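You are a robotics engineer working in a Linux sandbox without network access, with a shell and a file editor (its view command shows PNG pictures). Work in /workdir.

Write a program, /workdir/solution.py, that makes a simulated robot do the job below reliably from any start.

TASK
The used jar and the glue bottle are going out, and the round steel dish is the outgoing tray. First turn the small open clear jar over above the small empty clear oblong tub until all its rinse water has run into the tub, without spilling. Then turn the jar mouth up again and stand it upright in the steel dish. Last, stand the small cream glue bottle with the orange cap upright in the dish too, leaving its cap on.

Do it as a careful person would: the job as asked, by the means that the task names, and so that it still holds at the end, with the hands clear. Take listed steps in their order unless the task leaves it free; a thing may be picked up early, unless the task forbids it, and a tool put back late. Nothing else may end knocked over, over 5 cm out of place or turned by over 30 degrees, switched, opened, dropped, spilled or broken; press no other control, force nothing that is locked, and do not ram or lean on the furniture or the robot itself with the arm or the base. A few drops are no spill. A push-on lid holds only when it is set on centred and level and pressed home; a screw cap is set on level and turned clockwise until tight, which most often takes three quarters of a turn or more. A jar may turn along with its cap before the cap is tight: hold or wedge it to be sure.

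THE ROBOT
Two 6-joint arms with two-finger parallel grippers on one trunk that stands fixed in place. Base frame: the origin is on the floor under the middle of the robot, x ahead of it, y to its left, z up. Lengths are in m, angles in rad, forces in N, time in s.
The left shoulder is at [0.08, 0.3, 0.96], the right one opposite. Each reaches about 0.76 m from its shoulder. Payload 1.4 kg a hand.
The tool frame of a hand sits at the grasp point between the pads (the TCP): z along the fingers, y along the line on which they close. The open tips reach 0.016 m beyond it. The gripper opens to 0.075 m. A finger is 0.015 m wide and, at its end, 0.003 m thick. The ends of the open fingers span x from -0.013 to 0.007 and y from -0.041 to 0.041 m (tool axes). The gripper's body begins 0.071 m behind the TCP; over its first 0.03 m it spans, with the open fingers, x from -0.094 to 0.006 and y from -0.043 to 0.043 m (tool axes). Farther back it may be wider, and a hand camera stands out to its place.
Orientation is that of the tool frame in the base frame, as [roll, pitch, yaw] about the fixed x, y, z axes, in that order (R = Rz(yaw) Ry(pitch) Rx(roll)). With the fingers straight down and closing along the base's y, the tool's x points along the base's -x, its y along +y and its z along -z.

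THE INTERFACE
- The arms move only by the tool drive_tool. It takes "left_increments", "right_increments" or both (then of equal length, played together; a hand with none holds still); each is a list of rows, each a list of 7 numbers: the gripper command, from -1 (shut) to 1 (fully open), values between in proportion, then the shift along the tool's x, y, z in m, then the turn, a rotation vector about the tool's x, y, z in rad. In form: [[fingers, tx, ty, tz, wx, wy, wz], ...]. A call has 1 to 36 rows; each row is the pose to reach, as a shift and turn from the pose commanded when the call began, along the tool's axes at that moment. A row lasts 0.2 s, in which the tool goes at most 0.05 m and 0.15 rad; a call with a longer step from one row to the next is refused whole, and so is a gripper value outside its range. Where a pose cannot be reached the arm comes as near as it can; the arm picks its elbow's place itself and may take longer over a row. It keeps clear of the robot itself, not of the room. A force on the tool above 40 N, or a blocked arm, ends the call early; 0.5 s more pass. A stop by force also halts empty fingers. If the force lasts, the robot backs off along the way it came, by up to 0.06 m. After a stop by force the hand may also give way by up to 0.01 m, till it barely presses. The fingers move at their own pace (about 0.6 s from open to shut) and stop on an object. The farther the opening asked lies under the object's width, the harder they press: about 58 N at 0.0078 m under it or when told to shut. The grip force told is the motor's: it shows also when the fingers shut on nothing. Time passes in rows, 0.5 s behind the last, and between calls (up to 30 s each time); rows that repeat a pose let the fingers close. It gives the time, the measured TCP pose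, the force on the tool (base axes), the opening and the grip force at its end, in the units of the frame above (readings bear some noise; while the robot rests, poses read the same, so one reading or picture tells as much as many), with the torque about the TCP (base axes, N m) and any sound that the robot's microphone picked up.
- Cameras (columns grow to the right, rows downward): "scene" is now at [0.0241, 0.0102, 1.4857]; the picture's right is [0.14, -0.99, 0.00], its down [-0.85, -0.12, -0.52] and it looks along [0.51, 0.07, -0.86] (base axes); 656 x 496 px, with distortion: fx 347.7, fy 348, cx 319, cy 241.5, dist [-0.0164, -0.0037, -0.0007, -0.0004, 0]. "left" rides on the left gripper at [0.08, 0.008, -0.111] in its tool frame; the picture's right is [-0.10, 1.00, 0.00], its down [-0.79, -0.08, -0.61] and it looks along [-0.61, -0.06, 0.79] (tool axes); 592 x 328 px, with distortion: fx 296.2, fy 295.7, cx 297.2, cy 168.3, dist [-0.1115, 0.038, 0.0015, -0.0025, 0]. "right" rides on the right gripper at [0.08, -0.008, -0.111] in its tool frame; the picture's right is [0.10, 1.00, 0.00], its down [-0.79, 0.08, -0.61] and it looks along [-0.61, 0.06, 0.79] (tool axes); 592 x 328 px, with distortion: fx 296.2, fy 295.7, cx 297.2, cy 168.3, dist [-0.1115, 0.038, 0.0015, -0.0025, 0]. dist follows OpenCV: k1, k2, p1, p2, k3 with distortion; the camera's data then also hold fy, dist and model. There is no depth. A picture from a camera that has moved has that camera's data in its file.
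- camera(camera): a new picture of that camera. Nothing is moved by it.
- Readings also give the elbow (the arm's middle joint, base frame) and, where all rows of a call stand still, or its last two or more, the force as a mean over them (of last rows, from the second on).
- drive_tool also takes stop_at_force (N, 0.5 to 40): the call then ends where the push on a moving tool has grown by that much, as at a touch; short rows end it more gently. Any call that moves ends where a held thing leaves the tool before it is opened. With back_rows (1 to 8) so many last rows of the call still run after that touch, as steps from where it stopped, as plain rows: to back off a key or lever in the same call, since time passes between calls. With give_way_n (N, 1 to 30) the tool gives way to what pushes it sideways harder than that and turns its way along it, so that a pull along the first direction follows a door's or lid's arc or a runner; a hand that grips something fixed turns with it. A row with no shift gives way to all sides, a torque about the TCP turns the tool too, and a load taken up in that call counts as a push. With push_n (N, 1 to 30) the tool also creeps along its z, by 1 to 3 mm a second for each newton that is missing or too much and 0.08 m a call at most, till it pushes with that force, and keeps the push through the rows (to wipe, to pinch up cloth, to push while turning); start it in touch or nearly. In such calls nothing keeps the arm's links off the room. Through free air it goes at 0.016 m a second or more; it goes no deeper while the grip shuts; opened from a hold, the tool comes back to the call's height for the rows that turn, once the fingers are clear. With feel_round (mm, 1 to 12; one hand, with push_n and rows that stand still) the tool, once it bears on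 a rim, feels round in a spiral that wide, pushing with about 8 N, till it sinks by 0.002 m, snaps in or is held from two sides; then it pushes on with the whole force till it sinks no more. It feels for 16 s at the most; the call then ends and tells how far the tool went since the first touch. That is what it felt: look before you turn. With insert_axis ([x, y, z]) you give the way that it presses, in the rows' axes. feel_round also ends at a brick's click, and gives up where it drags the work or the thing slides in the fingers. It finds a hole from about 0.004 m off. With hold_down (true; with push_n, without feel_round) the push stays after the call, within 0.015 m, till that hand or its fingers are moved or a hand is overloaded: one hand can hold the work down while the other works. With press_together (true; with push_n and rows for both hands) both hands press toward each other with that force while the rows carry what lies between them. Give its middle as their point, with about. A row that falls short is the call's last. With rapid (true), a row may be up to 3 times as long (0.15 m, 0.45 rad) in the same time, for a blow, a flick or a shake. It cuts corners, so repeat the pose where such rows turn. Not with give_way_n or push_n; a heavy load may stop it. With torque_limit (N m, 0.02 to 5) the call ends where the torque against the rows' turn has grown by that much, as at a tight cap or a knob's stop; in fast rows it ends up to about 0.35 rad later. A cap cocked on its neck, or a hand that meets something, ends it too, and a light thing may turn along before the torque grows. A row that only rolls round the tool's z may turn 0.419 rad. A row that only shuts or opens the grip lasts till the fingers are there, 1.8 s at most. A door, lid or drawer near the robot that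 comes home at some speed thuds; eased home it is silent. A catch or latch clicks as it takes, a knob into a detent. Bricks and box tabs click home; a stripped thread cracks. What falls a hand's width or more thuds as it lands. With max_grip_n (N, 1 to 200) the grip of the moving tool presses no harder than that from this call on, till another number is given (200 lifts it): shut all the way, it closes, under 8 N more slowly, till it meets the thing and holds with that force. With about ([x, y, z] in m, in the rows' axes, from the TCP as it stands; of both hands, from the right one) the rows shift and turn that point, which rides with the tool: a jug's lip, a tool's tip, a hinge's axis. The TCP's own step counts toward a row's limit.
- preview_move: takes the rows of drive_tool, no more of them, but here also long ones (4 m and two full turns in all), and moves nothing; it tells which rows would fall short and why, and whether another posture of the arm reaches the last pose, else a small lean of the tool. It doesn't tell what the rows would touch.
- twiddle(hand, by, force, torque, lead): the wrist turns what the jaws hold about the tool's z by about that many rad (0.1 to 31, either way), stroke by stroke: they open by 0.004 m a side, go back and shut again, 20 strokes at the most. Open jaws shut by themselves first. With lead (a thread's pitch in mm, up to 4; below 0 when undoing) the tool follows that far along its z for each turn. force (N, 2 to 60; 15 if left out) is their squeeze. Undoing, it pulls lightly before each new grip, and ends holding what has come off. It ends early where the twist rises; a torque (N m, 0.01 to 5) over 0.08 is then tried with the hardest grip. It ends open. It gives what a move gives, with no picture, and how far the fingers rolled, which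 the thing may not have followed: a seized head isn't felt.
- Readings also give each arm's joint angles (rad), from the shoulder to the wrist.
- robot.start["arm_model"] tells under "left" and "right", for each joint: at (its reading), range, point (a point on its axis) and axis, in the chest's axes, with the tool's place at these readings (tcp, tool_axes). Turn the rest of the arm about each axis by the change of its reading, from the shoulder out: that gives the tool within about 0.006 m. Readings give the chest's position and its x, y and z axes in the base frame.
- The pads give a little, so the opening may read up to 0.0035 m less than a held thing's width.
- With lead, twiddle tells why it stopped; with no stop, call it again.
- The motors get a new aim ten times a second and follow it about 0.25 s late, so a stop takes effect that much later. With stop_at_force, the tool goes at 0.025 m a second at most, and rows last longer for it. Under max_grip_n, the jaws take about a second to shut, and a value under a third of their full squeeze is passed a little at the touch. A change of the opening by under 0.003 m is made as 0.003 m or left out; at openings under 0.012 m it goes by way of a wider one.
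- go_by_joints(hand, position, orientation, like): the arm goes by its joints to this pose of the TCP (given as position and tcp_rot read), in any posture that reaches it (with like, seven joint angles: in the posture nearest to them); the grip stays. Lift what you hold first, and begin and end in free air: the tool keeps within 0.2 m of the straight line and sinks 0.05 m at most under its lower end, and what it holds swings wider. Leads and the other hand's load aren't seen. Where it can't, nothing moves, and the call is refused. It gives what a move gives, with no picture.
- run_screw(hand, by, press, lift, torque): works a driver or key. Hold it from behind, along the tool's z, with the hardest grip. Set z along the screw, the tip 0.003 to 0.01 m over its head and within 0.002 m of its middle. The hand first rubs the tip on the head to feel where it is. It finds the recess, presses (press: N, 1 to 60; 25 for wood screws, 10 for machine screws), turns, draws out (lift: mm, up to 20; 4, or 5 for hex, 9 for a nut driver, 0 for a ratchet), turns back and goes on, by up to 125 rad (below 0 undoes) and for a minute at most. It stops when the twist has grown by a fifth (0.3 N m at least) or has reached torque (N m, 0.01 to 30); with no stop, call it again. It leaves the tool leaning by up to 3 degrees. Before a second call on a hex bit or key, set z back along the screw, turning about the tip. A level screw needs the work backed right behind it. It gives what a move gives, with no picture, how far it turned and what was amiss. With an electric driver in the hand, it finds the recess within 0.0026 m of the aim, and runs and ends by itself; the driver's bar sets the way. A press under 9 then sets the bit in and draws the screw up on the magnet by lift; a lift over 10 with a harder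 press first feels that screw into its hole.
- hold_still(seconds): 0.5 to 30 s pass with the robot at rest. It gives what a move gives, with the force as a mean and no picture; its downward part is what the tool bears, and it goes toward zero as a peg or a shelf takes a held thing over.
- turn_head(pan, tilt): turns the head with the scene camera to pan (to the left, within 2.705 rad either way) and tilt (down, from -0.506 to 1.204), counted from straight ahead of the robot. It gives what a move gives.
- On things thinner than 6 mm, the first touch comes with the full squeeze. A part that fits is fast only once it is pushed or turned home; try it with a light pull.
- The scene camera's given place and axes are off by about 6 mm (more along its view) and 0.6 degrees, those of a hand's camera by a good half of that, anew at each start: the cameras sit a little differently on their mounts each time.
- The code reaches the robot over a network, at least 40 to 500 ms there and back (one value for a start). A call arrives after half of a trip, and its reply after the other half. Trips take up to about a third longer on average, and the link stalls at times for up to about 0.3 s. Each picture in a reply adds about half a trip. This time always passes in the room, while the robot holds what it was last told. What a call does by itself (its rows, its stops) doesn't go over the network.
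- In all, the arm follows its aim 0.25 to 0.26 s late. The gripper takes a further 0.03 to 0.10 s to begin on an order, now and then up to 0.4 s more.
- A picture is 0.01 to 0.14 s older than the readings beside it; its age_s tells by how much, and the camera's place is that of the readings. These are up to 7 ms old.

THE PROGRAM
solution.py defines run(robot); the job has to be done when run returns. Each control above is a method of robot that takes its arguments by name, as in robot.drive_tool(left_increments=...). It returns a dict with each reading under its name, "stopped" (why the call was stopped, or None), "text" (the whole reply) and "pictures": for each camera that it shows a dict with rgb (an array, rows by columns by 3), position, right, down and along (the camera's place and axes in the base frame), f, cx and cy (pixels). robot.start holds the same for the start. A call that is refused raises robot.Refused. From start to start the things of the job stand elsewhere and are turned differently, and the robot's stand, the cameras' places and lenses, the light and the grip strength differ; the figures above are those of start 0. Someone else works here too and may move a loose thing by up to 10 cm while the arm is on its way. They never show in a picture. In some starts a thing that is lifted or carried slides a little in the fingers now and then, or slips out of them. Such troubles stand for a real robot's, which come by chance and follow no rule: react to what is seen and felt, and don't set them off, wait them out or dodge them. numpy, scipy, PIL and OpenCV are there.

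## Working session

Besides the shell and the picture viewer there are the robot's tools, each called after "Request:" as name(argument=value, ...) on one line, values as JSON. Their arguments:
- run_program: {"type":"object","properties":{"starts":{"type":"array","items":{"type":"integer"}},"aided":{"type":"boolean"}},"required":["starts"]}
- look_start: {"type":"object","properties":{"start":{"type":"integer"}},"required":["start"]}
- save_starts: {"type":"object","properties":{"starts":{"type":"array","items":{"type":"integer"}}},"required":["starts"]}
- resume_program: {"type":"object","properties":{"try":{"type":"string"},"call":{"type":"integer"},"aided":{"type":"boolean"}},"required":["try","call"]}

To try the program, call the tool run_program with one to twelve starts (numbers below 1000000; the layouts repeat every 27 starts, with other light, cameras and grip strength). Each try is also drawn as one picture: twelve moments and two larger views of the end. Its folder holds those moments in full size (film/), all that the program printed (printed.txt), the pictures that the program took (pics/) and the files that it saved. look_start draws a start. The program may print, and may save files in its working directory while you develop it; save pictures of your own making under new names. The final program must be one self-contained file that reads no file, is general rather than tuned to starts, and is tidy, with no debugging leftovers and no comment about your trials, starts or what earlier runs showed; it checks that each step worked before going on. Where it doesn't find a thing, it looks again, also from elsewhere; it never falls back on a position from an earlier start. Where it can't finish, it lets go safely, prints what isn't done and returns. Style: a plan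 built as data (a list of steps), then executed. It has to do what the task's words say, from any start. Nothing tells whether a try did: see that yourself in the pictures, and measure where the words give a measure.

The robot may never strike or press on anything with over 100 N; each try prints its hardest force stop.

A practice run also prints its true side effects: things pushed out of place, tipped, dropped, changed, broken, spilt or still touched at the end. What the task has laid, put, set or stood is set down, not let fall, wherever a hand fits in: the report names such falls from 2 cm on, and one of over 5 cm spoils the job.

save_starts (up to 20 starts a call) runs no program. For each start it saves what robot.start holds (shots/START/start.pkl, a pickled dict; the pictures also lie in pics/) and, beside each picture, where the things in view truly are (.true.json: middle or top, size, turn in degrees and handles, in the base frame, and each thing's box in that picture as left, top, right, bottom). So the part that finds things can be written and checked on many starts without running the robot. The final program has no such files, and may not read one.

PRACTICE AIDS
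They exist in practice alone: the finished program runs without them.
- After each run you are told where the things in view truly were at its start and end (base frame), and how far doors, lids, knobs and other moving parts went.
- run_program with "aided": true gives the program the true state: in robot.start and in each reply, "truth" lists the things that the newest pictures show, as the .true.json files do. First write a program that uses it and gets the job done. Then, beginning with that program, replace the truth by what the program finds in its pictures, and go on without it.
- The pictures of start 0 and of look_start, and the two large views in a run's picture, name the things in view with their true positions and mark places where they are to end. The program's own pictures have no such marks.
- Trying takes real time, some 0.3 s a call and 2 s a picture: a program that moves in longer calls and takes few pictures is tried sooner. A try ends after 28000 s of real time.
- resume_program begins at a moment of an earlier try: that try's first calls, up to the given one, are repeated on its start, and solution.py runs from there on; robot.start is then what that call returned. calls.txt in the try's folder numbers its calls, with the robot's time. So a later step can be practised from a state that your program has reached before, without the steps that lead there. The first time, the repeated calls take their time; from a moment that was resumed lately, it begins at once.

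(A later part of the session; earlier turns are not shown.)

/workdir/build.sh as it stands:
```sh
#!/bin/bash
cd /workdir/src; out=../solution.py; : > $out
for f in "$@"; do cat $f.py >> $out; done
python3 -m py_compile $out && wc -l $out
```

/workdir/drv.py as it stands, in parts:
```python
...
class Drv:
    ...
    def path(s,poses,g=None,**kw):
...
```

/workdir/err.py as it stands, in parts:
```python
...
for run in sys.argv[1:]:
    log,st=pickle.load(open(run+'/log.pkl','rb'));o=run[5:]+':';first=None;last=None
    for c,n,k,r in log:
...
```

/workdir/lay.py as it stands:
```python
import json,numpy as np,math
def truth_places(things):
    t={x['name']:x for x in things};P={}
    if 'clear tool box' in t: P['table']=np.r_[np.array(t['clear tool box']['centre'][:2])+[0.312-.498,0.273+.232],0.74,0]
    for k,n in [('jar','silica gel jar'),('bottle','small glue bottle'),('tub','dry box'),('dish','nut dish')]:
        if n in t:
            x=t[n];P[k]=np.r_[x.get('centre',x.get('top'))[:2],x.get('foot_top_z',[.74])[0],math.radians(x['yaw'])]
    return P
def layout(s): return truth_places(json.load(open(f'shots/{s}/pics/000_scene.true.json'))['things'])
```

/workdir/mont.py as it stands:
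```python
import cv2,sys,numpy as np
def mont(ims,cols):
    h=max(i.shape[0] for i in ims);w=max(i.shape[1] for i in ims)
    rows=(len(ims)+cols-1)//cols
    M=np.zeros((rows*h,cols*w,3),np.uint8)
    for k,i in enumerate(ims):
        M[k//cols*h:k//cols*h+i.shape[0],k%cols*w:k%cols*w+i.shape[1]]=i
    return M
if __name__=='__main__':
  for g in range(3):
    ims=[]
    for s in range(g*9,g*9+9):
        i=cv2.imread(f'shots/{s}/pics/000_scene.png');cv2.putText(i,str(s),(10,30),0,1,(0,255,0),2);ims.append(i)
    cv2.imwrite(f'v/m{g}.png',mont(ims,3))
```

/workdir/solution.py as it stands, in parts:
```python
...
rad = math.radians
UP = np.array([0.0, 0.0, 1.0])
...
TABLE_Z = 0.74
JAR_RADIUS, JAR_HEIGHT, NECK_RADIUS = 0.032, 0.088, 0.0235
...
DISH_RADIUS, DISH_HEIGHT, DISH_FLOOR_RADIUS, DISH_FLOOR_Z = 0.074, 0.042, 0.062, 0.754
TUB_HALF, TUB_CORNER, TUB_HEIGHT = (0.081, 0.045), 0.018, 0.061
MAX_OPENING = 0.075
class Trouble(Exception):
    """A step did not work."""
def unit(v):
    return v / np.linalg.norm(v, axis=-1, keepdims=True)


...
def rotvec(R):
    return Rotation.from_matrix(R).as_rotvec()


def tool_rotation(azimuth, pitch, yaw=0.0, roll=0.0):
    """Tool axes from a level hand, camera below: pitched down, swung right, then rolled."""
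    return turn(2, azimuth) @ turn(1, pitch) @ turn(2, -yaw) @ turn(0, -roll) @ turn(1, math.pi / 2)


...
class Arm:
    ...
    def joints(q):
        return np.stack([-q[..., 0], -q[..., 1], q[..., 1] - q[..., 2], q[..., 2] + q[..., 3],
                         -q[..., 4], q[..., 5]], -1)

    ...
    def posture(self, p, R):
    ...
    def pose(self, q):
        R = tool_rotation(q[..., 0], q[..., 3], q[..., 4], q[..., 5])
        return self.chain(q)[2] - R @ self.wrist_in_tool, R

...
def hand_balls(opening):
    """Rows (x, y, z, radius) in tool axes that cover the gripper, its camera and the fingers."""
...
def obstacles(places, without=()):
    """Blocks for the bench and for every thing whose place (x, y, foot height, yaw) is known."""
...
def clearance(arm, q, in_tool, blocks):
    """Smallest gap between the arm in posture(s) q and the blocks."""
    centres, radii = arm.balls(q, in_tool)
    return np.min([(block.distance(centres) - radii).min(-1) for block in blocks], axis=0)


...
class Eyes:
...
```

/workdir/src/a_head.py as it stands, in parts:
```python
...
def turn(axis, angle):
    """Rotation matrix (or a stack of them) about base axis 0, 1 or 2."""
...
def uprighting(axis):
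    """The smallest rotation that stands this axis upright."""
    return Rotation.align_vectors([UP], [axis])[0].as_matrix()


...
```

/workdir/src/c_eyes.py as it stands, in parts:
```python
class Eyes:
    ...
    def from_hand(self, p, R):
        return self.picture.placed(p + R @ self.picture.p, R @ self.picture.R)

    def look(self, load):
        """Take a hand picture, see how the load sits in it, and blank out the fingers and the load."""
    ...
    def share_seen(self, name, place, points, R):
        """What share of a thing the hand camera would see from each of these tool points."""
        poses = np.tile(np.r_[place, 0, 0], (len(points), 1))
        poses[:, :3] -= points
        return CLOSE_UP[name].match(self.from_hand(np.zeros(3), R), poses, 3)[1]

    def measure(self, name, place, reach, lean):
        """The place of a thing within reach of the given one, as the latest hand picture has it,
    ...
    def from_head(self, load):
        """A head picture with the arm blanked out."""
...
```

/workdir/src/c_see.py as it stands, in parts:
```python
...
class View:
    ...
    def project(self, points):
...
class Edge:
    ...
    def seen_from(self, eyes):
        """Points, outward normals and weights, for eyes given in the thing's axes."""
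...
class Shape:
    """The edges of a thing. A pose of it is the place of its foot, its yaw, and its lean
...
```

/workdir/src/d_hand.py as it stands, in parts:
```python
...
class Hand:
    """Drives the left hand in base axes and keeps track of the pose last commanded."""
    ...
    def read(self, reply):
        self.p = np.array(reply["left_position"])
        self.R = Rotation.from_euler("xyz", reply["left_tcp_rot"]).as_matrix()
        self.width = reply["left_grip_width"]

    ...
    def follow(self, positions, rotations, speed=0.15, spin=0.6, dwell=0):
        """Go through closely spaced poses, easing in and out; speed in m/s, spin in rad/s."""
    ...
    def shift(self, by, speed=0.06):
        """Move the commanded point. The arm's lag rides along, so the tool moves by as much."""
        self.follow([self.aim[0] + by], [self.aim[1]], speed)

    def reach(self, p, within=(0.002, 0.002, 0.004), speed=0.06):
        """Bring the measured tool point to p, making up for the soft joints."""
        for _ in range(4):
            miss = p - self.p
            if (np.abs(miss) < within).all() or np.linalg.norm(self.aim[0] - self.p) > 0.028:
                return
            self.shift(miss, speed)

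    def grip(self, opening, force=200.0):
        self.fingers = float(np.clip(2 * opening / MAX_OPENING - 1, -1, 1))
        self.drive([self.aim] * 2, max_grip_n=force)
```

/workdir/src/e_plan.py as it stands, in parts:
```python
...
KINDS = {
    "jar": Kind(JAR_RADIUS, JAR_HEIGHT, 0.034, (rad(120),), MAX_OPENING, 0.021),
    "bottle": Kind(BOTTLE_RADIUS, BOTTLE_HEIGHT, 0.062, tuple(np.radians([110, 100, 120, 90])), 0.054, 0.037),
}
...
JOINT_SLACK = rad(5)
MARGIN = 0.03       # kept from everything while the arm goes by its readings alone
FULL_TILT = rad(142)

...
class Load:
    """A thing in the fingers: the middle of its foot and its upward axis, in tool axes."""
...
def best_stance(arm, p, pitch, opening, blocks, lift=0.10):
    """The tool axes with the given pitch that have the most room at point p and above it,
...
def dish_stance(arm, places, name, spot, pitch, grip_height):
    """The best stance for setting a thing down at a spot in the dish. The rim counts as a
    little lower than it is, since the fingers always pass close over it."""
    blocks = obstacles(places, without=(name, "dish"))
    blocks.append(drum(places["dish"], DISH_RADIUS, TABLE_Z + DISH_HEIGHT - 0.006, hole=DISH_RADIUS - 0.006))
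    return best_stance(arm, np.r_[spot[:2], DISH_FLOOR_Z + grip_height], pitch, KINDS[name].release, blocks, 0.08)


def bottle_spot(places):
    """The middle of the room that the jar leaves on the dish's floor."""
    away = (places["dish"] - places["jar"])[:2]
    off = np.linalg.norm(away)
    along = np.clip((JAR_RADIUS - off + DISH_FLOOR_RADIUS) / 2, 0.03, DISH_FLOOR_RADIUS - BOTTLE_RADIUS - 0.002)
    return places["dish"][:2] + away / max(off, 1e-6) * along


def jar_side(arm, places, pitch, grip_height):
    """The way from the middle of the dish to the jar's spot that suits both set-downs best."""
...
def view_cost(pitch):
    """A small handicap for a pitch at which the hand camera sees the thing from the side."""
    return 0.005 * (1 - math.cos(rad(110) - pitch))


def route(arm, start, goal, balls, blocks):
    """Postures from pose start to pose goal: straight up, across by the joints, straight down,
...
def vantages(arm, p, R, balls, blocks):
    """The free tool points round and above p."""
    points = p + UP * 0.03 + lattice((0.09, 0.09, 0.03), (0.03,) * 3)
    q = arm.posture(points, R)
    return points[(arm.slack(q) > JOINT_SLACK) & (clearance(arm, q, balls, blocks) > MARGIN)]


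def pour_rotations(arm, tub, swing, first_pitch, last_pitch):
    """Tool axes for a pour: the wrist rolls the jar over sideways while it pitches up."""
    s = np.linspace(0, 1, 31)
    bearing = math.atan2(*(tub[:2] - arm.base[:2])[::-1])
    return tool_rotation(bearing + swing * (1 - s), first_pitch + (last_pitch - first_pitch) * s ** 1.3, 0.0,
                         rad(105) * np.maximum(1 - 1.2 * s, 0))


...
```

```bash
cd /workdir && python3 - <<'E'
s=open('src/e_plan.py').read()
a=s.index('def pour_rotations')
s=s[:a]+'''def pour_rotations(arm, tub, swing=0.0, first_pitch=rad(50), last_pitch=0.0):
    """Tool axes for a pour: the wrist rolls the jar over sideways while it pitches up."""
    s = np.linspace(0, 1, 31)
    bearing = math.atan2(*(tub[:2] - arm.base[:2])[::-1])
    return tool_rotation(bearing + swing * (1 - s), first_pitch + (last_pitch - first_pitch) * s ** 1.3, 0.0,
                         rad(105) * np.maximum(1 - 1.2 * s, 0))


def pour_points(arm, tub, load, R, balls, blocks):
    """The tool points that keep the jar's lip over the middle of the tub, as low as is safe,
    while the tool turns through R; and a cost, which is endless if the arm can't do that."""
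    axis = R @ load.axis
    tilt = np.arccos(axis[:, 2])
    lip = R @ load.foot + JAR_HEIGHT * axis + NECK_RADIUS * unit(axis * axis[:, 2:] - UP)
    p = np.c_[tub[:2] - lip[:, :2] - 0.006 * axis[:, :2], -lip[:, 2]]
    heights = TABLE_Z + TUB_HEIGHT + np.arange(0.03, 0.19, 0.006)
    q = arm.posture(p[:, None] + heights[:, None] * UP, R[:, None])
    fits = (arm.slack(q) > JOINT_SLACK) & (clearance(arm, q, balls, blocks) > MARGIN)
    height = np.pad(heights[fits.argmax(1)], 3, "edge")
    height = np.convolve(np.lib.stride_tricks.sliding_window_view(height, 3).max(1), np.ones(5) / 5, "valid")
    p[:, 2] += height
    slack = min(arm.slack(arm.posture(p, R)).min(), arm.slack(arm.posture(p[0] + 0.05 * UP, R[0])))
    if not fits.any(1).all() or slack < rad(3) or tilt[0] > rad(68):
        return p, math.inf
    flowing = (tilt > rad(75)) & (tilt < rad(120))
    return p, height[flowing].mean() + 0.02 * tilt[0] + 0.03 * math.exp(-slack / rad(8))


def pour_path(arm, tub, load, balls, blocks):
    """The best tool points and axes that turn the jar from a safe lean to upside down."""
    for full_tilt in FULL_TILTS:
        paths = []
        for swing, first_pitch in itertools.product(np.radians([0, -20, 20, -40]), np.radians([50, 40, 30, 20])):
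            R = pour_rotations(arm, tub, swing, first_pitch, math.pi - full_tilt - math.asin(-load.axis[2]))
            p, cost = pour_points(arm, tub, load, R, balls, blocks)
            paths.append((cost + 0.01 * abs(swing), p, R))
        cost, p, R = min(paths, key=lambda path: path[0])
        if cost < math.inf:
            return p, R
    raise Trouble("the tub is out of reach for pouring")


'''
s=s.replace('FULL_TILT = rad(142)','FULL_TILTS = np.radians([142, 138, 134])')
open('src/e_plan.py','w').write(s)

s=open('src/d_hand.py').read()
a=s.index('    def reach(');b=s.index('    def grip(')
s=s[:a]+'''    def lag(self):
        """How far the commanded point lies from the measured one."""
        return self.aim[0] - self.p

    def reach(self, p, R, speed=0.06):
        """Bring the measured pose to p and R, making up for the soft joints.
        Gives up where the tool rests on something."""
        for _ in range(4):
            self.follow([p + self.lag()], [R @ self.R.T @ self.aim[1]], speed, 0.3)
            if (np.abs(p - self.p) < (0.002, 0.002, 0.004)).all() or self.lag()[2] < -0.008:
                return

'''+s[b:]
open('src/d_hand.py','w').write(s)
E
cat > src/f_job.py <<'E'
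# ---------------------------------------------------------------------------- the job

class Job:
    """The steps of the plan. Each can be begun again after trouble. The places are those that the
    head camera gives; what the hand camera measures holds only near the posture it was seen from."""

    def __init__(self, robot):
        self.robot, self.hand = robot, Hand(robot)
        self.arm, self.eyes = self.hand.arm, Eyes(robot, self.hand)
        self.home = self.aside = (self.hand.p + 0.08 * UP, self.hand.R)    # aside: out of the head's view
        self.places = {}
        self.seats = {}     # of the things that stand in the dish, the place counted from the dish's
        self.load = None

    # -------- moving

    def balls(self):
        return np.vstack([hand_balls(self.hand.width)] + ([self.load.balls()] if self.load else []))

    def blocks(self):
        return obstacles(self.places, without=[self.load.name] if self.load else [])

    def axes(self):
        """The tool's true axes."""
        return self.eyes.twist @ self.hand.R

    def travel(self, p, R):
        self.hand.follow(*self.arm.pose(route(self.arm, self.hand.aim, (p, R), self.balls(), self.blocks())))
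        self.eyes.twist = np.eye(3)

    def settle(self, p, R):
        """Bring the tool to p, and its true axes as near to R as the joints allow."""
        untwist = Rotation.from_rotvec(np.outer(np.linspace(1, 0, 5), rotvec(self.eyes.twist.T))).as_matrix()
        slack = self.arm.slack(self.arm.posture(p, untwist @ R))
        self.hand.reach(p, untwist[np.minimum(slack, rad(1.5)).argmax()] @ R)

    def rise(self):
        """Lift the hand and its load above everything that stands on the table."""
        balls = self.balls()
        lowest = (self.hand.p[2] + balls[:, :3] @ self.hand.R[2] - balls[:, 3]).min()
        if lowest < CLEAR_Z:
            self.hand.shift(UP * (CLEAR_Z - lowest), 0.08)

    # -------- looking

    def survey(self, view=None):
        loose = [name for name in FROM_AFAR if name not in self.seats and not (self.load and self.load.name == name)]
        self.eyes.survey(view or self.eyes.from_head(self.load), self.places, loose)
        if "dish" in self.places:
            self.places.update({name: self.places["dish"] + seat for name, seat in self.seats.items()})

    def find(self, *names):
        """Make sure that the places of these things are known: look with the head at
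        several angles, with the arm out of the way, and then with the hand camera."""
        def missing():
            return [name for name in ("table", *names) if name not in self.places]

        for pan, tilt in HEAD_ANGLES:
            if missing():
                self.robot.turn_head(pan=pan, tilt=tilt)
                self.survey()
            if missing() and "table" in self.places:
                self.travel(*self.aside)
        for x, y in LOOKOUTS:
            if missing() and "table" in self.places:
                R = tool_rotation(0.0, rad(110))
                self.travel(self.places["table"][:3] + (x, y, 0.26), R)
                self.eyes.look(self.load)
                self.survey(self.eyes.from_hand(self.hand.p, self.hand.R))
        if missing():
            raise Trouble(f"the {missing()[0]} is not to be seen")

    def sight(self, name, p, R):
        """Go to a point near p from which the hand camera sees the thing well, and measure it."""
        place, points = self.places[name], vantages(self.arm, p, R, self.balls(), self.blocks())
        for _ in range(2):
            if not len(points):
                break
            merit = self.eyes.share_seen(name, place, points, R) - 3 * np.linalg.norm(points - p, axis=1)
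            point = points[merit.argmax()]
            self.travel(point, R)
            self.watch()
            self.eyes.look(self.load)
            seen = self.eyes.measure(name, place, 0.05, rad(6))
            if seen is not None:
                return seen
            points = points[np.linalg.norm(points - point, axis=1) > 0.04]
        raise Trouble(f"the hand camera does not find the {name}")

    def watch(self):
        """See with the head that nothing has been moved since it last looked."""
        before = dict(self.places)
        self.survey()
        self.places = {**before, **self.places}
        for name, place in before.items():
            if np.linalg.norm((self.places[name] - place)[:2]) > 0.015:
                raise Trouble(f"the {name} has been moved")

    def check(self, name, seen):
        """Measure a thing again from where the hand now is, unless it is out of sight."""
        self.eyes.look(self.load)
        if self.eyes.share_seen(name, seen, [self.hand.p], self.axes())[0] < 0.3:
            return seen
        seen = self.eyes.measure(name, seen, 0.012, rad(2))
        if seen is None:
            raise Trouble(f"the {name} is no longer where it was")
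        return seen

    def come_down(self, name, seen, goal, heights):
        """Lower the hand by stations toward the pose that goal gives for a thing's measured place."""
        for height in heights:
            for _ in range(3):
                p, R = goal(seen)
                self.settle(p + height * UP, R)
                seen = self.check(name, seen)
                if np.linalg.norm((goal(seen)[0] - self.hand.p)[:2]) < 0.003 + 0.06 * height:
                    break
            miss = goal(seen)[0] + height * UP - self.hand.p
            if np.linalg.norm(miss[:2]) > 0.006 + 0.06 * height or abs(miss[2]) > 0.012:
                raise Trouble(f"the hand does not settle over the {name}")
        return seen

    # -------- handling

    def grasp_axes(self, name):
        """The tool axes for a grasp; for the bottle, with a pitch that suits the dish as well."""
        kind, blocks = KINDS[name], obstacles(self.places, without=[name])
        options = []
        for pitch in kind.pitches:
            merit, R = best_stance(self.arm, self.places[name][:3] + UP * kind.grip_height, pitch, MAX_OPENING, blocks)
            if self.seats:
                spot = bottle_spot(self.places)
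                merit = min(merit, dish_stance(self.arm, self.places, name, spot, pitch, kind.grip_height)[0])
            options.append((merit - view_cost(pitch), pitch, R))
        merit, pitch, R = max(options, key=lambda option: option[0])
        if merit < -0.004:
            raise Trouble(f"there is no room to grasp the {name}")
        return pitch, R

    def holds(self, name):
        return abs(self.hand.width - 2 * KINDS[name].radius) < 0.006

    def take(self, name):
        if self.load:
            return
        self.find(name, "dish")
        kind = KINDS[name]
        self.pitch, R = self.grasp_axes(name)
        grip = UP * kind.grip_height + 0.003 * unit(R[:, 0] * (1, 1, 0))    # the pads lie behind the tool point
        self.hand.grip(MAX_OPENING)
        seen = self.sight(name, self.places[name][:3] + grip + 0.10 * UP, R)
        seen = self.come_down(name, seen, lambda place: (place[:3] + grip, R), (0.10, 0.045, 0))
        foot, axis = (np.array([seen[:3] - self.hand.p, UP]) @ self.axes()) * (1, 0, 1)
        self.hand.grip(0, GRIP_FORCE)
        if not self.holds(name):
            self.hand.grip(MAX_OPENING)
            raise Trouble(f"the fingers missed the {name}")
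        self.load, self.origin = Load(name, foot, unit(axis)), (self.hand.p, self.hand.R)
        self.rise()
        self.aside = self.hand.aim
        self.eyes.look(self.load)
        if not self.holds(name):
            raise Trouble(f"the {name} slid in the fingers")

    def sweep(self, points, rotations, spin):
        """Follow a path in pieces, each with the lag that the arm has by then."""
        for piece in np.array_split(np.arange(len(points)), 5):
            self.hand.follow(points[piece] + self.hand.lag(), rotations[piece], spin=spin)

    def pour(self):
        self.take("jar")
        self.find("tub")
        tub, blocks = self.places["tub"], self.blocks()
        seen = self.sight("tub", tub[:3] + 0.17 * UP, pour_rotations(self.arm, tub)[0])
        for _ in range(3):
            planned = self.load.foot
            points, rotations = pour_path(self.arm, tub, self.load, self.balls(), blocks)
            start = points[0] + (seen - tub)[:3]
            self.travel(start + 0.025 * UP, rotations[0])
            self.watch()
            self.hand.reach(start, rotations[0])
            self.eyes.look(self.load)
            again = self.eyes.measure("tub", seen, 0.021, rad(6))
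            seen = seen if again is None else again
            if np.linalg.norm(self.load.foot - planned) < 0.005:
                break
        points = points + (seen - tub)[:3]
        self.hand.reach(points[0], rotations[0])
        self.sweep(points, rotations, 0.35)
        self.hand.read(self.robot.hold_still(seconds=3.0))
        tilt = math.acos((self.hand.R @ self.load.axis)[2])
        self.sweep(points[::-1], rotations[::-1], 0.6)
        self.travel(*self.aside)
        self.eyes.look(self.load)
        if tilt < FULL_TILTS[-1] - rad(5) or self.load.wet:
            raise Trouble("there is still water in the jar")

    def set_down(self, z):
        """Lower the load in small steps till it bears, which should be with the tool at height z; let go."""
        for _ in range(10):
            before = self.hand.p[2]
            self.hand.shift(-0.0035 * UP, 0.03)
            pressed = -self.hand.lag()[2]
            if before - self.hand.p[2] < 0.0012 and pressed > (0.004 if self.hand.p[2] < z + 0.006 else 0.009):
                break
        if abs(self.hand.p[2] - z) > 0.02:
            raise Trouble(f"the {self.load.name} does not come to stand")
        self.hand.shift(0.003 * UP, 0.03)
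        self.hand.grip(KINDS[self.load.name].release)
        self.load, self.aside = None, self.home
        self.hand.shift(0.11 * UP, 0.08)

    def stand(self, name):
        if name not in self.seats:
            self.take(name)
            self.find("dish")
            load, places = self.load, self.places
            grip_height = -load.foot @ load.axis
            if name == "jar":
                seat = KINDS[name].off_centre * jar_side(self.arm, places, self.pitch, grip_height)
            else:
                seat = bottle_spot(places) - places["dish"][:2]
            stance = dish_stance(self.arm, places, name, places["dish"][:2] + seat, self.pitch, grip_height)[1]
            if stance is None:
                raise Trouble("the dish is out of reach")
            seat = np.r_[seat, DISH_FLOOR_Z - TABLE_Z, 0]

            def goal(dish):
                return (dish + seat)[:3] - self.axes() @ load.foot, uprighting(stance @ load.axis) @ stance

            R = goal(places["dish"])[1]
            seen = self.sight("dish", (places["dish"] + seat)[:3] - R @ load.foot + 0.10 * UP, R)
            seen = self.come_down("dish", seen, goal, (0.10, 0.05, 0.015))
            self.set_down(goal(seen)[0][2])
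            self.seats[name] = seat
            self.places[name] = self.places["dish"] + seat
        self.confirm(name)

    def confirm(self, name):
        """See that a thing stands upright in the dish, and note where."""
        dish = self.sight("dish", self.hand.aim[0], self.hand.aim[1])
        seen = self.eyes.measure(name, dish + self.seats[name], 0.015, rad(2))
        if seen is None:
            raise Trouble(f"the {name} is not seen to stand in the dish")
        self.seats[name] = np.r_[(seen - dish)[:2], self.seats[name][2:]]
        self.places[name] = self.places["dish"] + self.seats[name]

    def withdraw(self):
        self.travel(*self.home)

    # -------- after trouble

    def recover(self):
        """Open fingers that have lost their load, get out of the way and look at the table again."""
        self.hand.read(self.robot.hold_still(seconds=0.5))
        if self.load and self.hand.width < KINDS[self.load.name].radius:
            self.load, self.aside = None, self.home
            self.hand.grip(MAX_OPENING)
        self.rise()
        self.travel(*self.aside)
        self.survey()

    def give_up(self):
        """Stand what is held where it was taken from, and draw the arm back."""
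        if self.load:
            p, R = self.origin
            self.travel(p + 0.13 * UP, R)
            self.hand.reach(p + 0.03 * UP, R)
            self.set_down(p[2])
        self.withdraw()


HEAD_ANGLES = [(0.2, 1.0), (0.35, 0.9), (0.05, 1.1), (0.2, 1.0)]
LOOKOUTS = [(0.08, -0.1), (0.08, -0.26), (0.22, -0.18)]      # from the table's corner
CLEAR_Z = TABLE_Z + 0.13
GRIP_FORCE = 45.0
ATTEMPTS = 4

PLAN = [
    ("find the things", Job.find, "jar", "tub", "dish", "bottle"),
    ("take the jar", Job.take, "jar"),
    ("empty the jar into the tub", Job.pour),
    ("stand the jar in the dish", Job.stand, "jar"),
    ("take the glue bottle", Job.take, "bottle"),
    ("stand the glue bottle in the dish", Job.stand, "bottle"),
    ("draw the hand back", Job.withdraw),
]


def succeeds(robot, what, action, *arguments):
    try:
        action(*arguments)
    except (Trouble, robot.Refused) as trouble:
        print(f"Trouble while trying to {what}: {trouble}")
        return False
    return True


def run(robot):
    job = Job(robot)
    for index, (what, step, *arguments) in enumerate(PLAN):
        for _ in range(ATTEMPTS):
            if succeeds(robot, what, step, job, *arguments):
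                break
            succeeds(robot, "recover", job.recover)
        else:
            succeeds(robot, "let go safely", job.give_up)
            print("Not done:", "; ".join(step[0] for step in PLAN[index:]))
            return
    print("Done: the jar is emptied and stands in the dish with the glue bottle.")
E
cat > src/z_rec.py <<'E'


import pickle as _pk, builtins as _bi, time as _tm
def print(*a, **k):
    with open('notes.txt', 'a') as f: _bi.print(*a, file=f)
_NAMES = {'silica gel jar': 'jar', 'small glue bottle': 'bottle', 'dry box': 'tub', 'nut dish': 'dish'}
class Rec:
    """practice recorder"""
    def __init__(self, robot):
        self.r, self.start, self.Refused, self.n, self.last, self.seen, self.calls = robot, robot.start, robot.Refused, 0, robot.start, {}, 0
        self.log, self.stack, self.job, self.pend = [], [], None, None
        self.note(robot.start)
    def note(self, rep):
        for t in rep.get('truth', []):
            if t['name'] in _NAMES:
                n = _NAMES[t['name']]
                c = np.array(t.get('centre', t.get('top'))); o = self.seen.get(n)
                held = self.job and self.job.load and self.job.load.name == n
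                if o is not None and np.linalg.norm(c - o) > 0.0025 and not held: print('   * moved', n, o, '->', c, 'tilt', t.get('tilt'), 'call', self.calls)
                self.seen[n] = c
    def __getattr__(self, name):
        f = getattr(self.r, name)
        def call(**k):
            rep = f(**k); self.calls += 1
            self.note(rep)
            if 'left_position' in rep:
                self.last = rep
                self.log.append((self.calls, name, k, {a: b for a, b in rep.items() if a != 'pictures'}))
                if rep.get('stopped'): print('   * stopped', self.calls, rep['stopped'])
                for line in rep['text'].split('\n'):
                    if 'sound' in line or 'heard' in line: print('   * ', self.calls, line[:200])
            if name == 'camera':
                self.n += 1; j = self.job
                state = dict(places=dict(j.places), seats=dict(j.seats), load=j.load and (j.load.name, j.load.foot, j.load.axis), aim=j.hand.aim, twist=j.eyes.twist)
                _pk.dump({'pictures': rep['pictures'], 'truth': rep.get('truth'), 'tag': '/'.join(self.stack), 'call': self.calls, 'state': state,
                          'read': {a: b for a, b in self.last.items() if a not in ('pictures', 'truth', 'arm_model')}}, open(f"p{self.n:03d}_{k['camera']}.pkl", 'wb'))
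            return rep
        return call
_REC = None
def _mm(v): return np.round(np.asarray(v) * 1000).astype(int)
def _wrap(cls, name, after=None, tag=True):
    f = getattr(cls, name)
    def g(self, *a, **k):
        if tag: _REC.stack.append(name + (':' + a[0] if a and isinstance(a[0], str) else ''))
        try: out = f(self, *a, **k)
        finally:
            if tag: _REC.stack.pop()
        if after: after(self, out, *a, **k)
        return out
    setattr(cls, name, g)
_scores = []
_locate = Shape.locate
def _loc(self, *a, **k):
    least, self.least = self.least, -9
    try: s = _locate(self, *a, **k)
    finally: self.least = least
    _scores.append(s.score)
    return s if s.score >= least else None
Shape.locate = _loc
def _measured(self, out, name, place, reach, lean):
    tr = _REC.seen.get(name)
    print(f"  {_REC.calls:3d} p{_REC.n:03d} {'/'.join(_REC.stack):44s} {name} sc {_scores[-1]:.2f}", 'NONE' if out is None else
          f"d {_mm((out - place)[:3])} rel {_mm(out[:3] - self.hand.p)} tw {np.degrees(rotvec(self.twist))[:2].round(1)}" + (f" true-app {_mm(tr[:2] - out[:2])}" if tr is not None else ''), 'lag', _mm(self.hand.lag()))
def _loaded(self, out, load):
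    print(f"  {_REC.calls:3d} p{_REC.n:03d}    load sc {_scores[-1]:.2f} grip {_mm(-load.foot @ load.axes())} pitch {180 - math.degrees(math.asin(-load.axis[2])):.0f} side {math.degrees(load.axis[1]):.0f} wet {load.wet} {getattr(self, '_w', 0):.2f} w {self.hand.width}")
_match = Shape.match
def _m(self, view, poses, pixels):
    out = _match(self, view, poses, pixels)
    if self is WATER: _REC.job.eyes._w = out[0][0]
    return out
Shape.match = _m
_survey = Eyes.survey
def _sv(self, view, places, names):
    _scores.clear(); _survey(self, view, places, names)
    print(f"  {_REC.calls:3d} p{_REC.n:03d} survey", np.round(_scores, 2), {n: (_mm(places[n][:2] - _REC.seen[n][:2]).tolist() if n in _REC.seen else _mm(places[n][:2]).tolist()) if n in places else None for n in names})
Eyes.survey = _sv
_wrap(Eyes, 'measure', _measured, False); _wrap(Eyes, 'check_load', _loaded, False)
for _n in ('take', 'pour', 'stand', 'confirm', 'sight', 'watch', 'come_down', 'recover', 'find', 'give_up'): _wrap(Job, _n)
_wrap(Job, 'grasp_axes', lambda s, o, n: print('  grasp', n, round(math.degrees(o[0])), 'az', round(math.degrees(math.atan2(-o[1][0, 1], o[1][1, 1])))))
_wrap(Job, 'sweep', lambda s, o, p, R, spin: print('  swept', _REC.calls, 'miss', _mm(s.hand.p - p[-1]), 'tilt', round(math.degrees(math.acos((s.hand.R @ s.load.axis)[2])))))
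_grip = Hand.grip
def _g(self, opening, *a):
    if _REC.stack and _REC.stack[-1] == 'set_down': print('  release at', _mm(self.p[2] - _REC.z), 'lag', _mm(self.lag()))
    _grip(self, opening, *a)
Hand.grip = _g
_sd = Job.set_down
def _s(self, z): _REC.z = z; _sd(self, z)
Job.set_down = _s; _wrap(Job, 'set_down')
_init = Job.__init__
def _i(self, robot): _init(self, robot); _REC.job = self
Job.__init__ = _i
PLAN = [(w, getattr(Job, f.__name__), *a) for w, f, *a in PLAN]
_run = run
def run(robot):
    global _REC
    np.set_printoptions(precision=4, suppress=True, linewidth=200)
    _REC = Rec(robot); t0 = _tm.process_time()
    try: _run(_REC)
    finally:
        print('cpu', round(_tm.process_time() - t0), 'calls', _REC.calls, 'seats', {k: _mm(v[:2]).tolist() for k, v in _REC.job.seats.items()}, 'true', {k: _mm(_REC.seen[k][:2] - _REC.seen['dish'][:2]).tolist() for k in ('jar', 'bottle') if k in _REC.seen and 'dish' in _REC.seen})
        _pk.dump((_REC.log, {a: b for a, b in robot.start.items() if a != 'pictures'}), open('log.pkl', 'wb'))
E
./build.sh a_head b_arm c_see c_shapes d_hand c_eyes e_plan f_job z_rec && python3 -c "
import solution" && python3 -m pyflakes solution.py 2>&1 | head
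```

```text
1237 ../solution.py
python3.13: No module named pyflakes
```

Request:
run_program(starts=[2], aided=true)

```text
start 2: the program ran to its end; ended at 84 s after 47 calls; force stops 0; side effects: none; picture: runs/012_start2/film.png
truly, at the start (base frame, m): silica gel jar middle [0.563, 0.148, 0.784], turned -140.0 degrees; dry box middle [0.615, -0.045, 0.77], turned -110.0 degrees; nut dish top [0.402, -0.019, 0.754], turned 6.0 degrees; small glue bottle middle [0.423, 0.116, 0.795], turned 47.0 degrees; grey note card middle [0.433, -0.284, 0.84], its own corners [[0.367, -0.259, 0.746], [0.491, -0.246, 0.745], [0.499, -0.303, 0.936], [0.375, -0.315, 0.937]], 32% lying open; duct tape roll middle [0.45, -0.328, 0.824], turned 0.0 degrees; glue bottle cap middle [0.423, 0.116, 0.842], turned 47.0 degrees; parts leaflet middle [0.493, -0.253, 0.849], its own corners [[0.361, -0.235, 0.744], [0.561, -0.343, 0.744], [0.564, -0.344, 0.954], [0.361, -0.225, 0.954]], 5% lying open; bubble mailer middle [0.493, -0.208, 0.894], its own corners [[0.394, -0.215, 0.744], [0.592, -0.215, 0.744], [0.592, -0.215, 1.044], [0.394, -0.215, 1.044]], 3% lying open; clear tool box middle [0.498, -0.282, 0.805], turned -90.0 degrees; rear blue lid flap middle [0.494, -0.175, 0.83], turned to 258.0 degrees (shut 0.0, open 258.0); near blue lid flap middle [0.502, -0.413, 0.841], turned to 222.0 degrees (shut 0.0, open 222.0); white gauge strip middle [0.468, -0.447, 0.741], its own corners [[0.432, -0.475, 0.74], [0.513, -0.439, 0.74], [0.504, -0.419, 0.74], [0.423, -0.455, 0.74]], 100% lying open; steel parts dish middle [0.402, -0.019, 0.761], turned 6.0 degrees; nozzle pack middle [0.678, 0.128, 0.749], turned -8.0 degrees; big laptop escape key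 middle [0.554, -0.549, 0.76], slid to -0.0 (shut 0.0, open 0.002)
truly, at the end (base frame, m): silica gel jar middle [0.563, 0.148, 0.784], turned -140.0 degrees; dry box middle [0.615, -0.045, 0.77], turned -110.0 degrees; nut dish top [0.402, -0.019, 0.754], turned 6.0 degrees; small glue bottle middle [0.423, 0.116, 0.795], turned 47.0 degrees; grey note card middle [0.433, -0.284, 0.84], its own corners [[0.367, -0.259, 0.746], [0.491, -0.246, 0.745], [0.499, -0.303, 0.936], [0.375, -0.315, 0.937]], 32% lying open; duct tape roll middle [0.45, -0.328, 0.824], turned 0.0 degrees; parts leaflet middle [0.493, -0.253, 0.849], its own corners [[0.361, -0.235, 0.744], [0.561, -0.343, 0.744], [0.564, -0.344, 0.954], [0.361, -0.225, 0.954]], 5% lying open; bubble mailer middle [0.493, -0.208, 0.894], its own corners [[0.394, -0.215, 0.744], [0.592, -0.215, 0.744], [0.592, -0.215, 1.044], [0.394, -0.215, 1.044]], 3% lying open; clear tool box middle [0.498, -0.282, 0.805], turned -90.0 degrees; glue bottle cap middle [0.423, 0.116, 0.842], turned 47.0 degrees; rear blue lid flap middle [0.494, -0.175, 0.83], turned to 258.0 degrees (shut 0.0, open 258.0); near blue lid flap middle [0.502, -0.413, 0.841], turned to 222.0 degrees (shut 0.0, open 222.0); white gauge strip middle [0.468, -0.447, 0.741], its own corners [[0.432, -0.475, 0.74], [0.513, -0.439, 0.74], [0.504, -0.419, 0.74], [0.423, -0.455, 0.74]], 100% lying open; steel parts dish middle [0.402, -0.019, 0.761], turned 6.0 degrees; big laptop escape key middle [0.554, -0.549, 0.76], slid to -0.0 (shut 0.0, open 0.002); big laptop s key middle [0.504, -0.6, 0.76], slid to -0.0 (shut 0.0, open 0.002)
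truly, parts that move: rear blue lid flap turns from 0 (shut) to 258 (open) degrees: 258 at the start, 258 to 258 on the way, 258 at the end; near blue lid flap turns from 0 (shut) to 222 (open) degrees: 222 at the start, 222 to 222 on the way, 222 at the end; big laptop escape key slides from 0 (shut) to 2 (open) mm: -0 at the start, -0 to -0 on the way, -0 at the end; big laptop s key slides from 0 (shut) to 2 (open) mm: -0 at the start, -0 to -0 on the way, -0 at the end
```

```bash
cd /workdir && cat runs/012_start2/notes.txt
```

```text
    2 p001 survey [0.84 0.53 0.34 0.57 0.53] {'dish': [0, 5], 'jar': [-170, -118], 'bottle': [0, 2], 'tub': [-5, 5]}
  grasp jar 120 az -155
    5 p002 survey [] {'dish': [0, 5], 'jar': [-170, -118], 'bottle': [0, 2], 'tub': [-5, 5]}
    6 p003 take:jar/sight:jar                           jar sc 0.14 NONE lag [ 1  1 -6]
    8 p004 survey [] {'dish': [0, 5], 'jar': [-170, -118], 'bottle': [0, 2], 'tub': [-5, 5]}
    9 p005 take:jar/sight:jar                           jar sc 0.13 NONE lag [ 3 -2 -2]
Trouble while trying to take the jar: the hand camera does not find the jar
   13 p006 survey [0.52 0.55 0.53] {'dish': [0, 9], 'jar': [-170, -118], 'bottle': [-1, 2], 'tub': [-4, 5]}
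  grasp jar 120 az -150
   16 p007 survey [] {'dish': [0, 9], 'jar': [-170, -118], 'bottle': [-1, 2], 'tub': [-4, 5]}
   17 p008 take:jar/sight:jar                           jar sc 0.15 NONE lag [ 0 -1 -4]
   19 p009 survey [] {'dish': [0, 9], 'jar': [-170, -118], 'bottle': [-1, 2], 'tub': [-4, 5]}
   20 p010 take:jar/sight:jar                           jar sc 0.13 NONE lag [ 2  0 -1]
Trouble while trying to take the jar: the hand camera does not find the jar
   24 p011 survey [0.51 0.53 0.52] {'dish': [0, 7], 'jar': [-170, -118], 'bottle': [-1, 3], 'tub': [-5, 5]}
  grasp jar 120 az -155
   27 p012 survey [] {'dish': [0, 7], 'jar': [-170, -118], 'bottle': [-1, 3], 'tub': [-5, 5]}
   28 p013 take:jar/sight:jar                           jar sc 0.15 NONE lag [ 1  2 -2]
   30 p014 survey [] {'dish': [0, 7], 'jar': [-170, -118], 'bottle': [-1, 3], 'tub': [-5, 5]}
   31 p015 take:jar/sight:jar                           jar sc 0.12 NONE lag [0 0 1]
Trouble while trying to take the jar: the hand camera does not find the jar
   35 p016 survey [0.53 0.51 0.53] {'dish': [0, 5], 'jar': [-170, -118], 'bottle': [-1, 3], 'tub': [-5, 5]}
  grasp jar 120 az -155
   38 p017 survey [] {'dish': [0, 5], 'jar': [-170, -118], 'bottle': [-1, 3], 'tub': [-5, 5]}
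   39 p018 take:jar/sight:jar                           jar sc 0.15 NONE lag [-1  0 -4]
   41 p019 survey [] {'dish': [0, 5], 'jar': [-170, -118], 'bottle': [-1, 3], 'tub': [-5, 5]}
   42 p020 take:jar/sight:jar                           jar sc 0.12 NONE lag [ 2 -2  0]
Trouble while trying to take the jar: the hand camera does not find the jar
   46 p021 survey [0.52 0.51 0.53] {'dish': [0, 8], 'jar': [-170, -118], 'bottle': [-1, 2], 'tub': [-4, 5]}
Not done: take the jar; empty the jar into the tub; stand the jar in the dish; take the glue bottle; stand the glue bottle in the dish; draw the hand back
cpu 8 calls 47 seats {} true {'jar': [161, 167], 'bottle': [21, 135]}
```

```bash
cd /workdir && cat t4.py; cat > dv.py <<'E'
"""offline replay helpers"""
exec(''.join(open(f'/workdir/src/{f}.py').read() for f in ['a_head','b_arm','c_see','c_shapes','d_hand','c_eyes','e_plan']))
import pickle,sys,glob,functools,time,types
from mont import mont
from lay import truth_places
np.set_printoptions(precision=3,suppress=True,linewidth=220)
cv2.setNumThreads(1)
class Fake:
    def __init__(s,start): s.start=start;s.pic=None
    def camera(s,camera): return {'pictures':s.pic}
@functools.cache
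def rig(run):
    st=pickle.load(open(run+'/log.pkl','rb'))[1]
    if 'pictures' not in st:
        st['pictures']=pickle.load(open(f"shots/{run.split('start')[1]}/start.pkl",'rb'))['pictures']
    f=Fake(st);h=Hand(f);return f,h,Eyes(f,h)
def replay(file):
    r=pickle.load(open(file,'rb'));f,h,e=rig(file.rsplit('/',1)[0]);f.pic=r['pictures'];h.read(r['read']);r['file']=file
    ld=r['state']['load'];ld=ld and Load(*ld);e.twist=r['state'].get('twist',np.eye(3))
    return r,h,e,ld
def draw(pic,v,items,box,sc,label):
    x0,y0,x1,y1=box;im=pic['rgb'][...,::-1].copy();im[np.isnan(v.cues[...,0])]//=3
    im=cv2.resize(cv2.convertScaleAbs(im[y0:y1,x0:x1],alpha=1.3),None,fx=sc,fy=sc,interpolation=cv2.INTER_CUBIC if sc>1 else cv2.INTER_AREA)
    for shape,foot,R,col in items:
        eye=((v.p-foot)@R)[None]
        for e in shape.edges:
            p,n,w=e.seen_from(eye);p=p.reshape(-1,3)[w[0]>0]
            for u in (v.project(foot+p@R.T)-(x0,y0)+.5)*sc-.5:
                if np.abs(u).max()<1e4: cv2.circle(im,tuple(np.round(u).astype(int).tolist()),1,col,-1)
    cv2.putText(im,label,(4,12),0,.4,(0,255,255),1);return im
E
cat > ds.py <<'E'
from dv import *
ims=[]
for g in sys.argv[1].split(','):
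  for f in sorted(glob.glob('runs/'+g)):
    r,h,e,ld=replay(f);v=e.from_head(ld);P={k:x for k,x in r['state']['places'].items() if k=='table'}
    e.survey(v,P,list(FROM_AFAR))
    ims.append(draw(r['pictures']['scene'],v,[(FROM_AFAR[k],x[:3],turn(2,x[3]),(0,255,0)) for k,x in P.items() if k!='table'],(160,110,460,340),float(sys.argv[2]),f[5:]))
cv2.imwrite('v/a.png',mont(ims,int(sys.argv[3])))
E
python3 ds.py '012_start2/p00[12]_scene.pkl' 2.4 2
```

```text
exec(''.join(open(f'src/{f}.py').read() for f in ['a_head','b_arm','c_see','c_shapes']))
import pickle,glob,time,sys
from lay import *
np.set_printoptions(precision=3,suppress=True,linewidth=220)
def hide(v,n,p,m=0):
    if n=='tub': v.hide([p[:3]+UP*h+heading(p[3])*d for h in (.02,.04) for d in (-.04,.04)],.045+m)
    else:
        r,h={'jar':(.03,.07),'bottle':(.018,.1),'dish':(.07,.02)}[n];v.hide([p[:3]+UP*.01,p[:3]+UP*h],r+m)
def one(s):
    st=pickle.load(open(f'shots/{s}/start.pkl','rb'));P=layout(s);out={}
    for n in names:
        v=View(st['pictures']['scene']);v.balance(P['table'])
        if n=='tub':
            for m in ['dish','jar']: hide(v,m,P[m])
        t0=time.time()
        if n=='table': g=np.r_[.31,.25,.74,0,0,0];sp=(.13,.13,0,0,0,0)
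        else: g=np.r_[P['table'][:2]+(.21,-.19),.74,0,0,0];sp=(.2,.19,0,rad(85) if n=='tub' else 0,0,0)
        fr=(.006,.006,0,0,0,0) if n!='bottle' else (.005,.005,0,0,0,0)
        if n=='tub': fr=(.009,.009,0,rad(11),0,0)
        FROM_AFAR[n].least=-1
        a=FROM_AFAR[n].locate(v,g,sp,fr,2.5)
        s2=a
        if n!='table':
            hide(v,n,P[n],.012);s2=FROM_AFAR[n].locate(v,g,sp,fr,2.5)
        out[n]=(*(a.foot[:2]-P[n][:2])*1000,(np.degrees(a.pose[3]-P[n][3])+90)%180-90 if n=='tub' else 0,a.score,s2.score,(time.time()-t0)/2,*(s2.foot-P['table'][:3])[:2],np.linalg.norm(s2.foot-a.foot))
    return out
if __name__=='__main__':
    from multiprocessing import Pool
    names=sys.argv[2].split(',');S=range(*map(int,sys.argv[1].split(':')))
    cv2.setNumThreads(1)
    res=Pool(2).map(one,S)
    for n in names:
        A=np.array([r[n] for r in res]);e=np.hypot(A[:,0],A[:,1])
        print(n,'mean',A[:,:3].mean(0),'sd',A[:,:3].std(0),'score',np.percentile(A[:,3],[0,5,50,100]),'false',np.percentile(A[:,4],[50,95,100]),'t',A[:,5].mean().round(2))
        for s,a in zip(S,A):
            if np.hypot(a[0],a[1])>25 or abs(a[2])>8 or a[3]<a[4]+.05 or a[4]>np.sort(A[:,4])[-4]: print('   ',s,a)
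```

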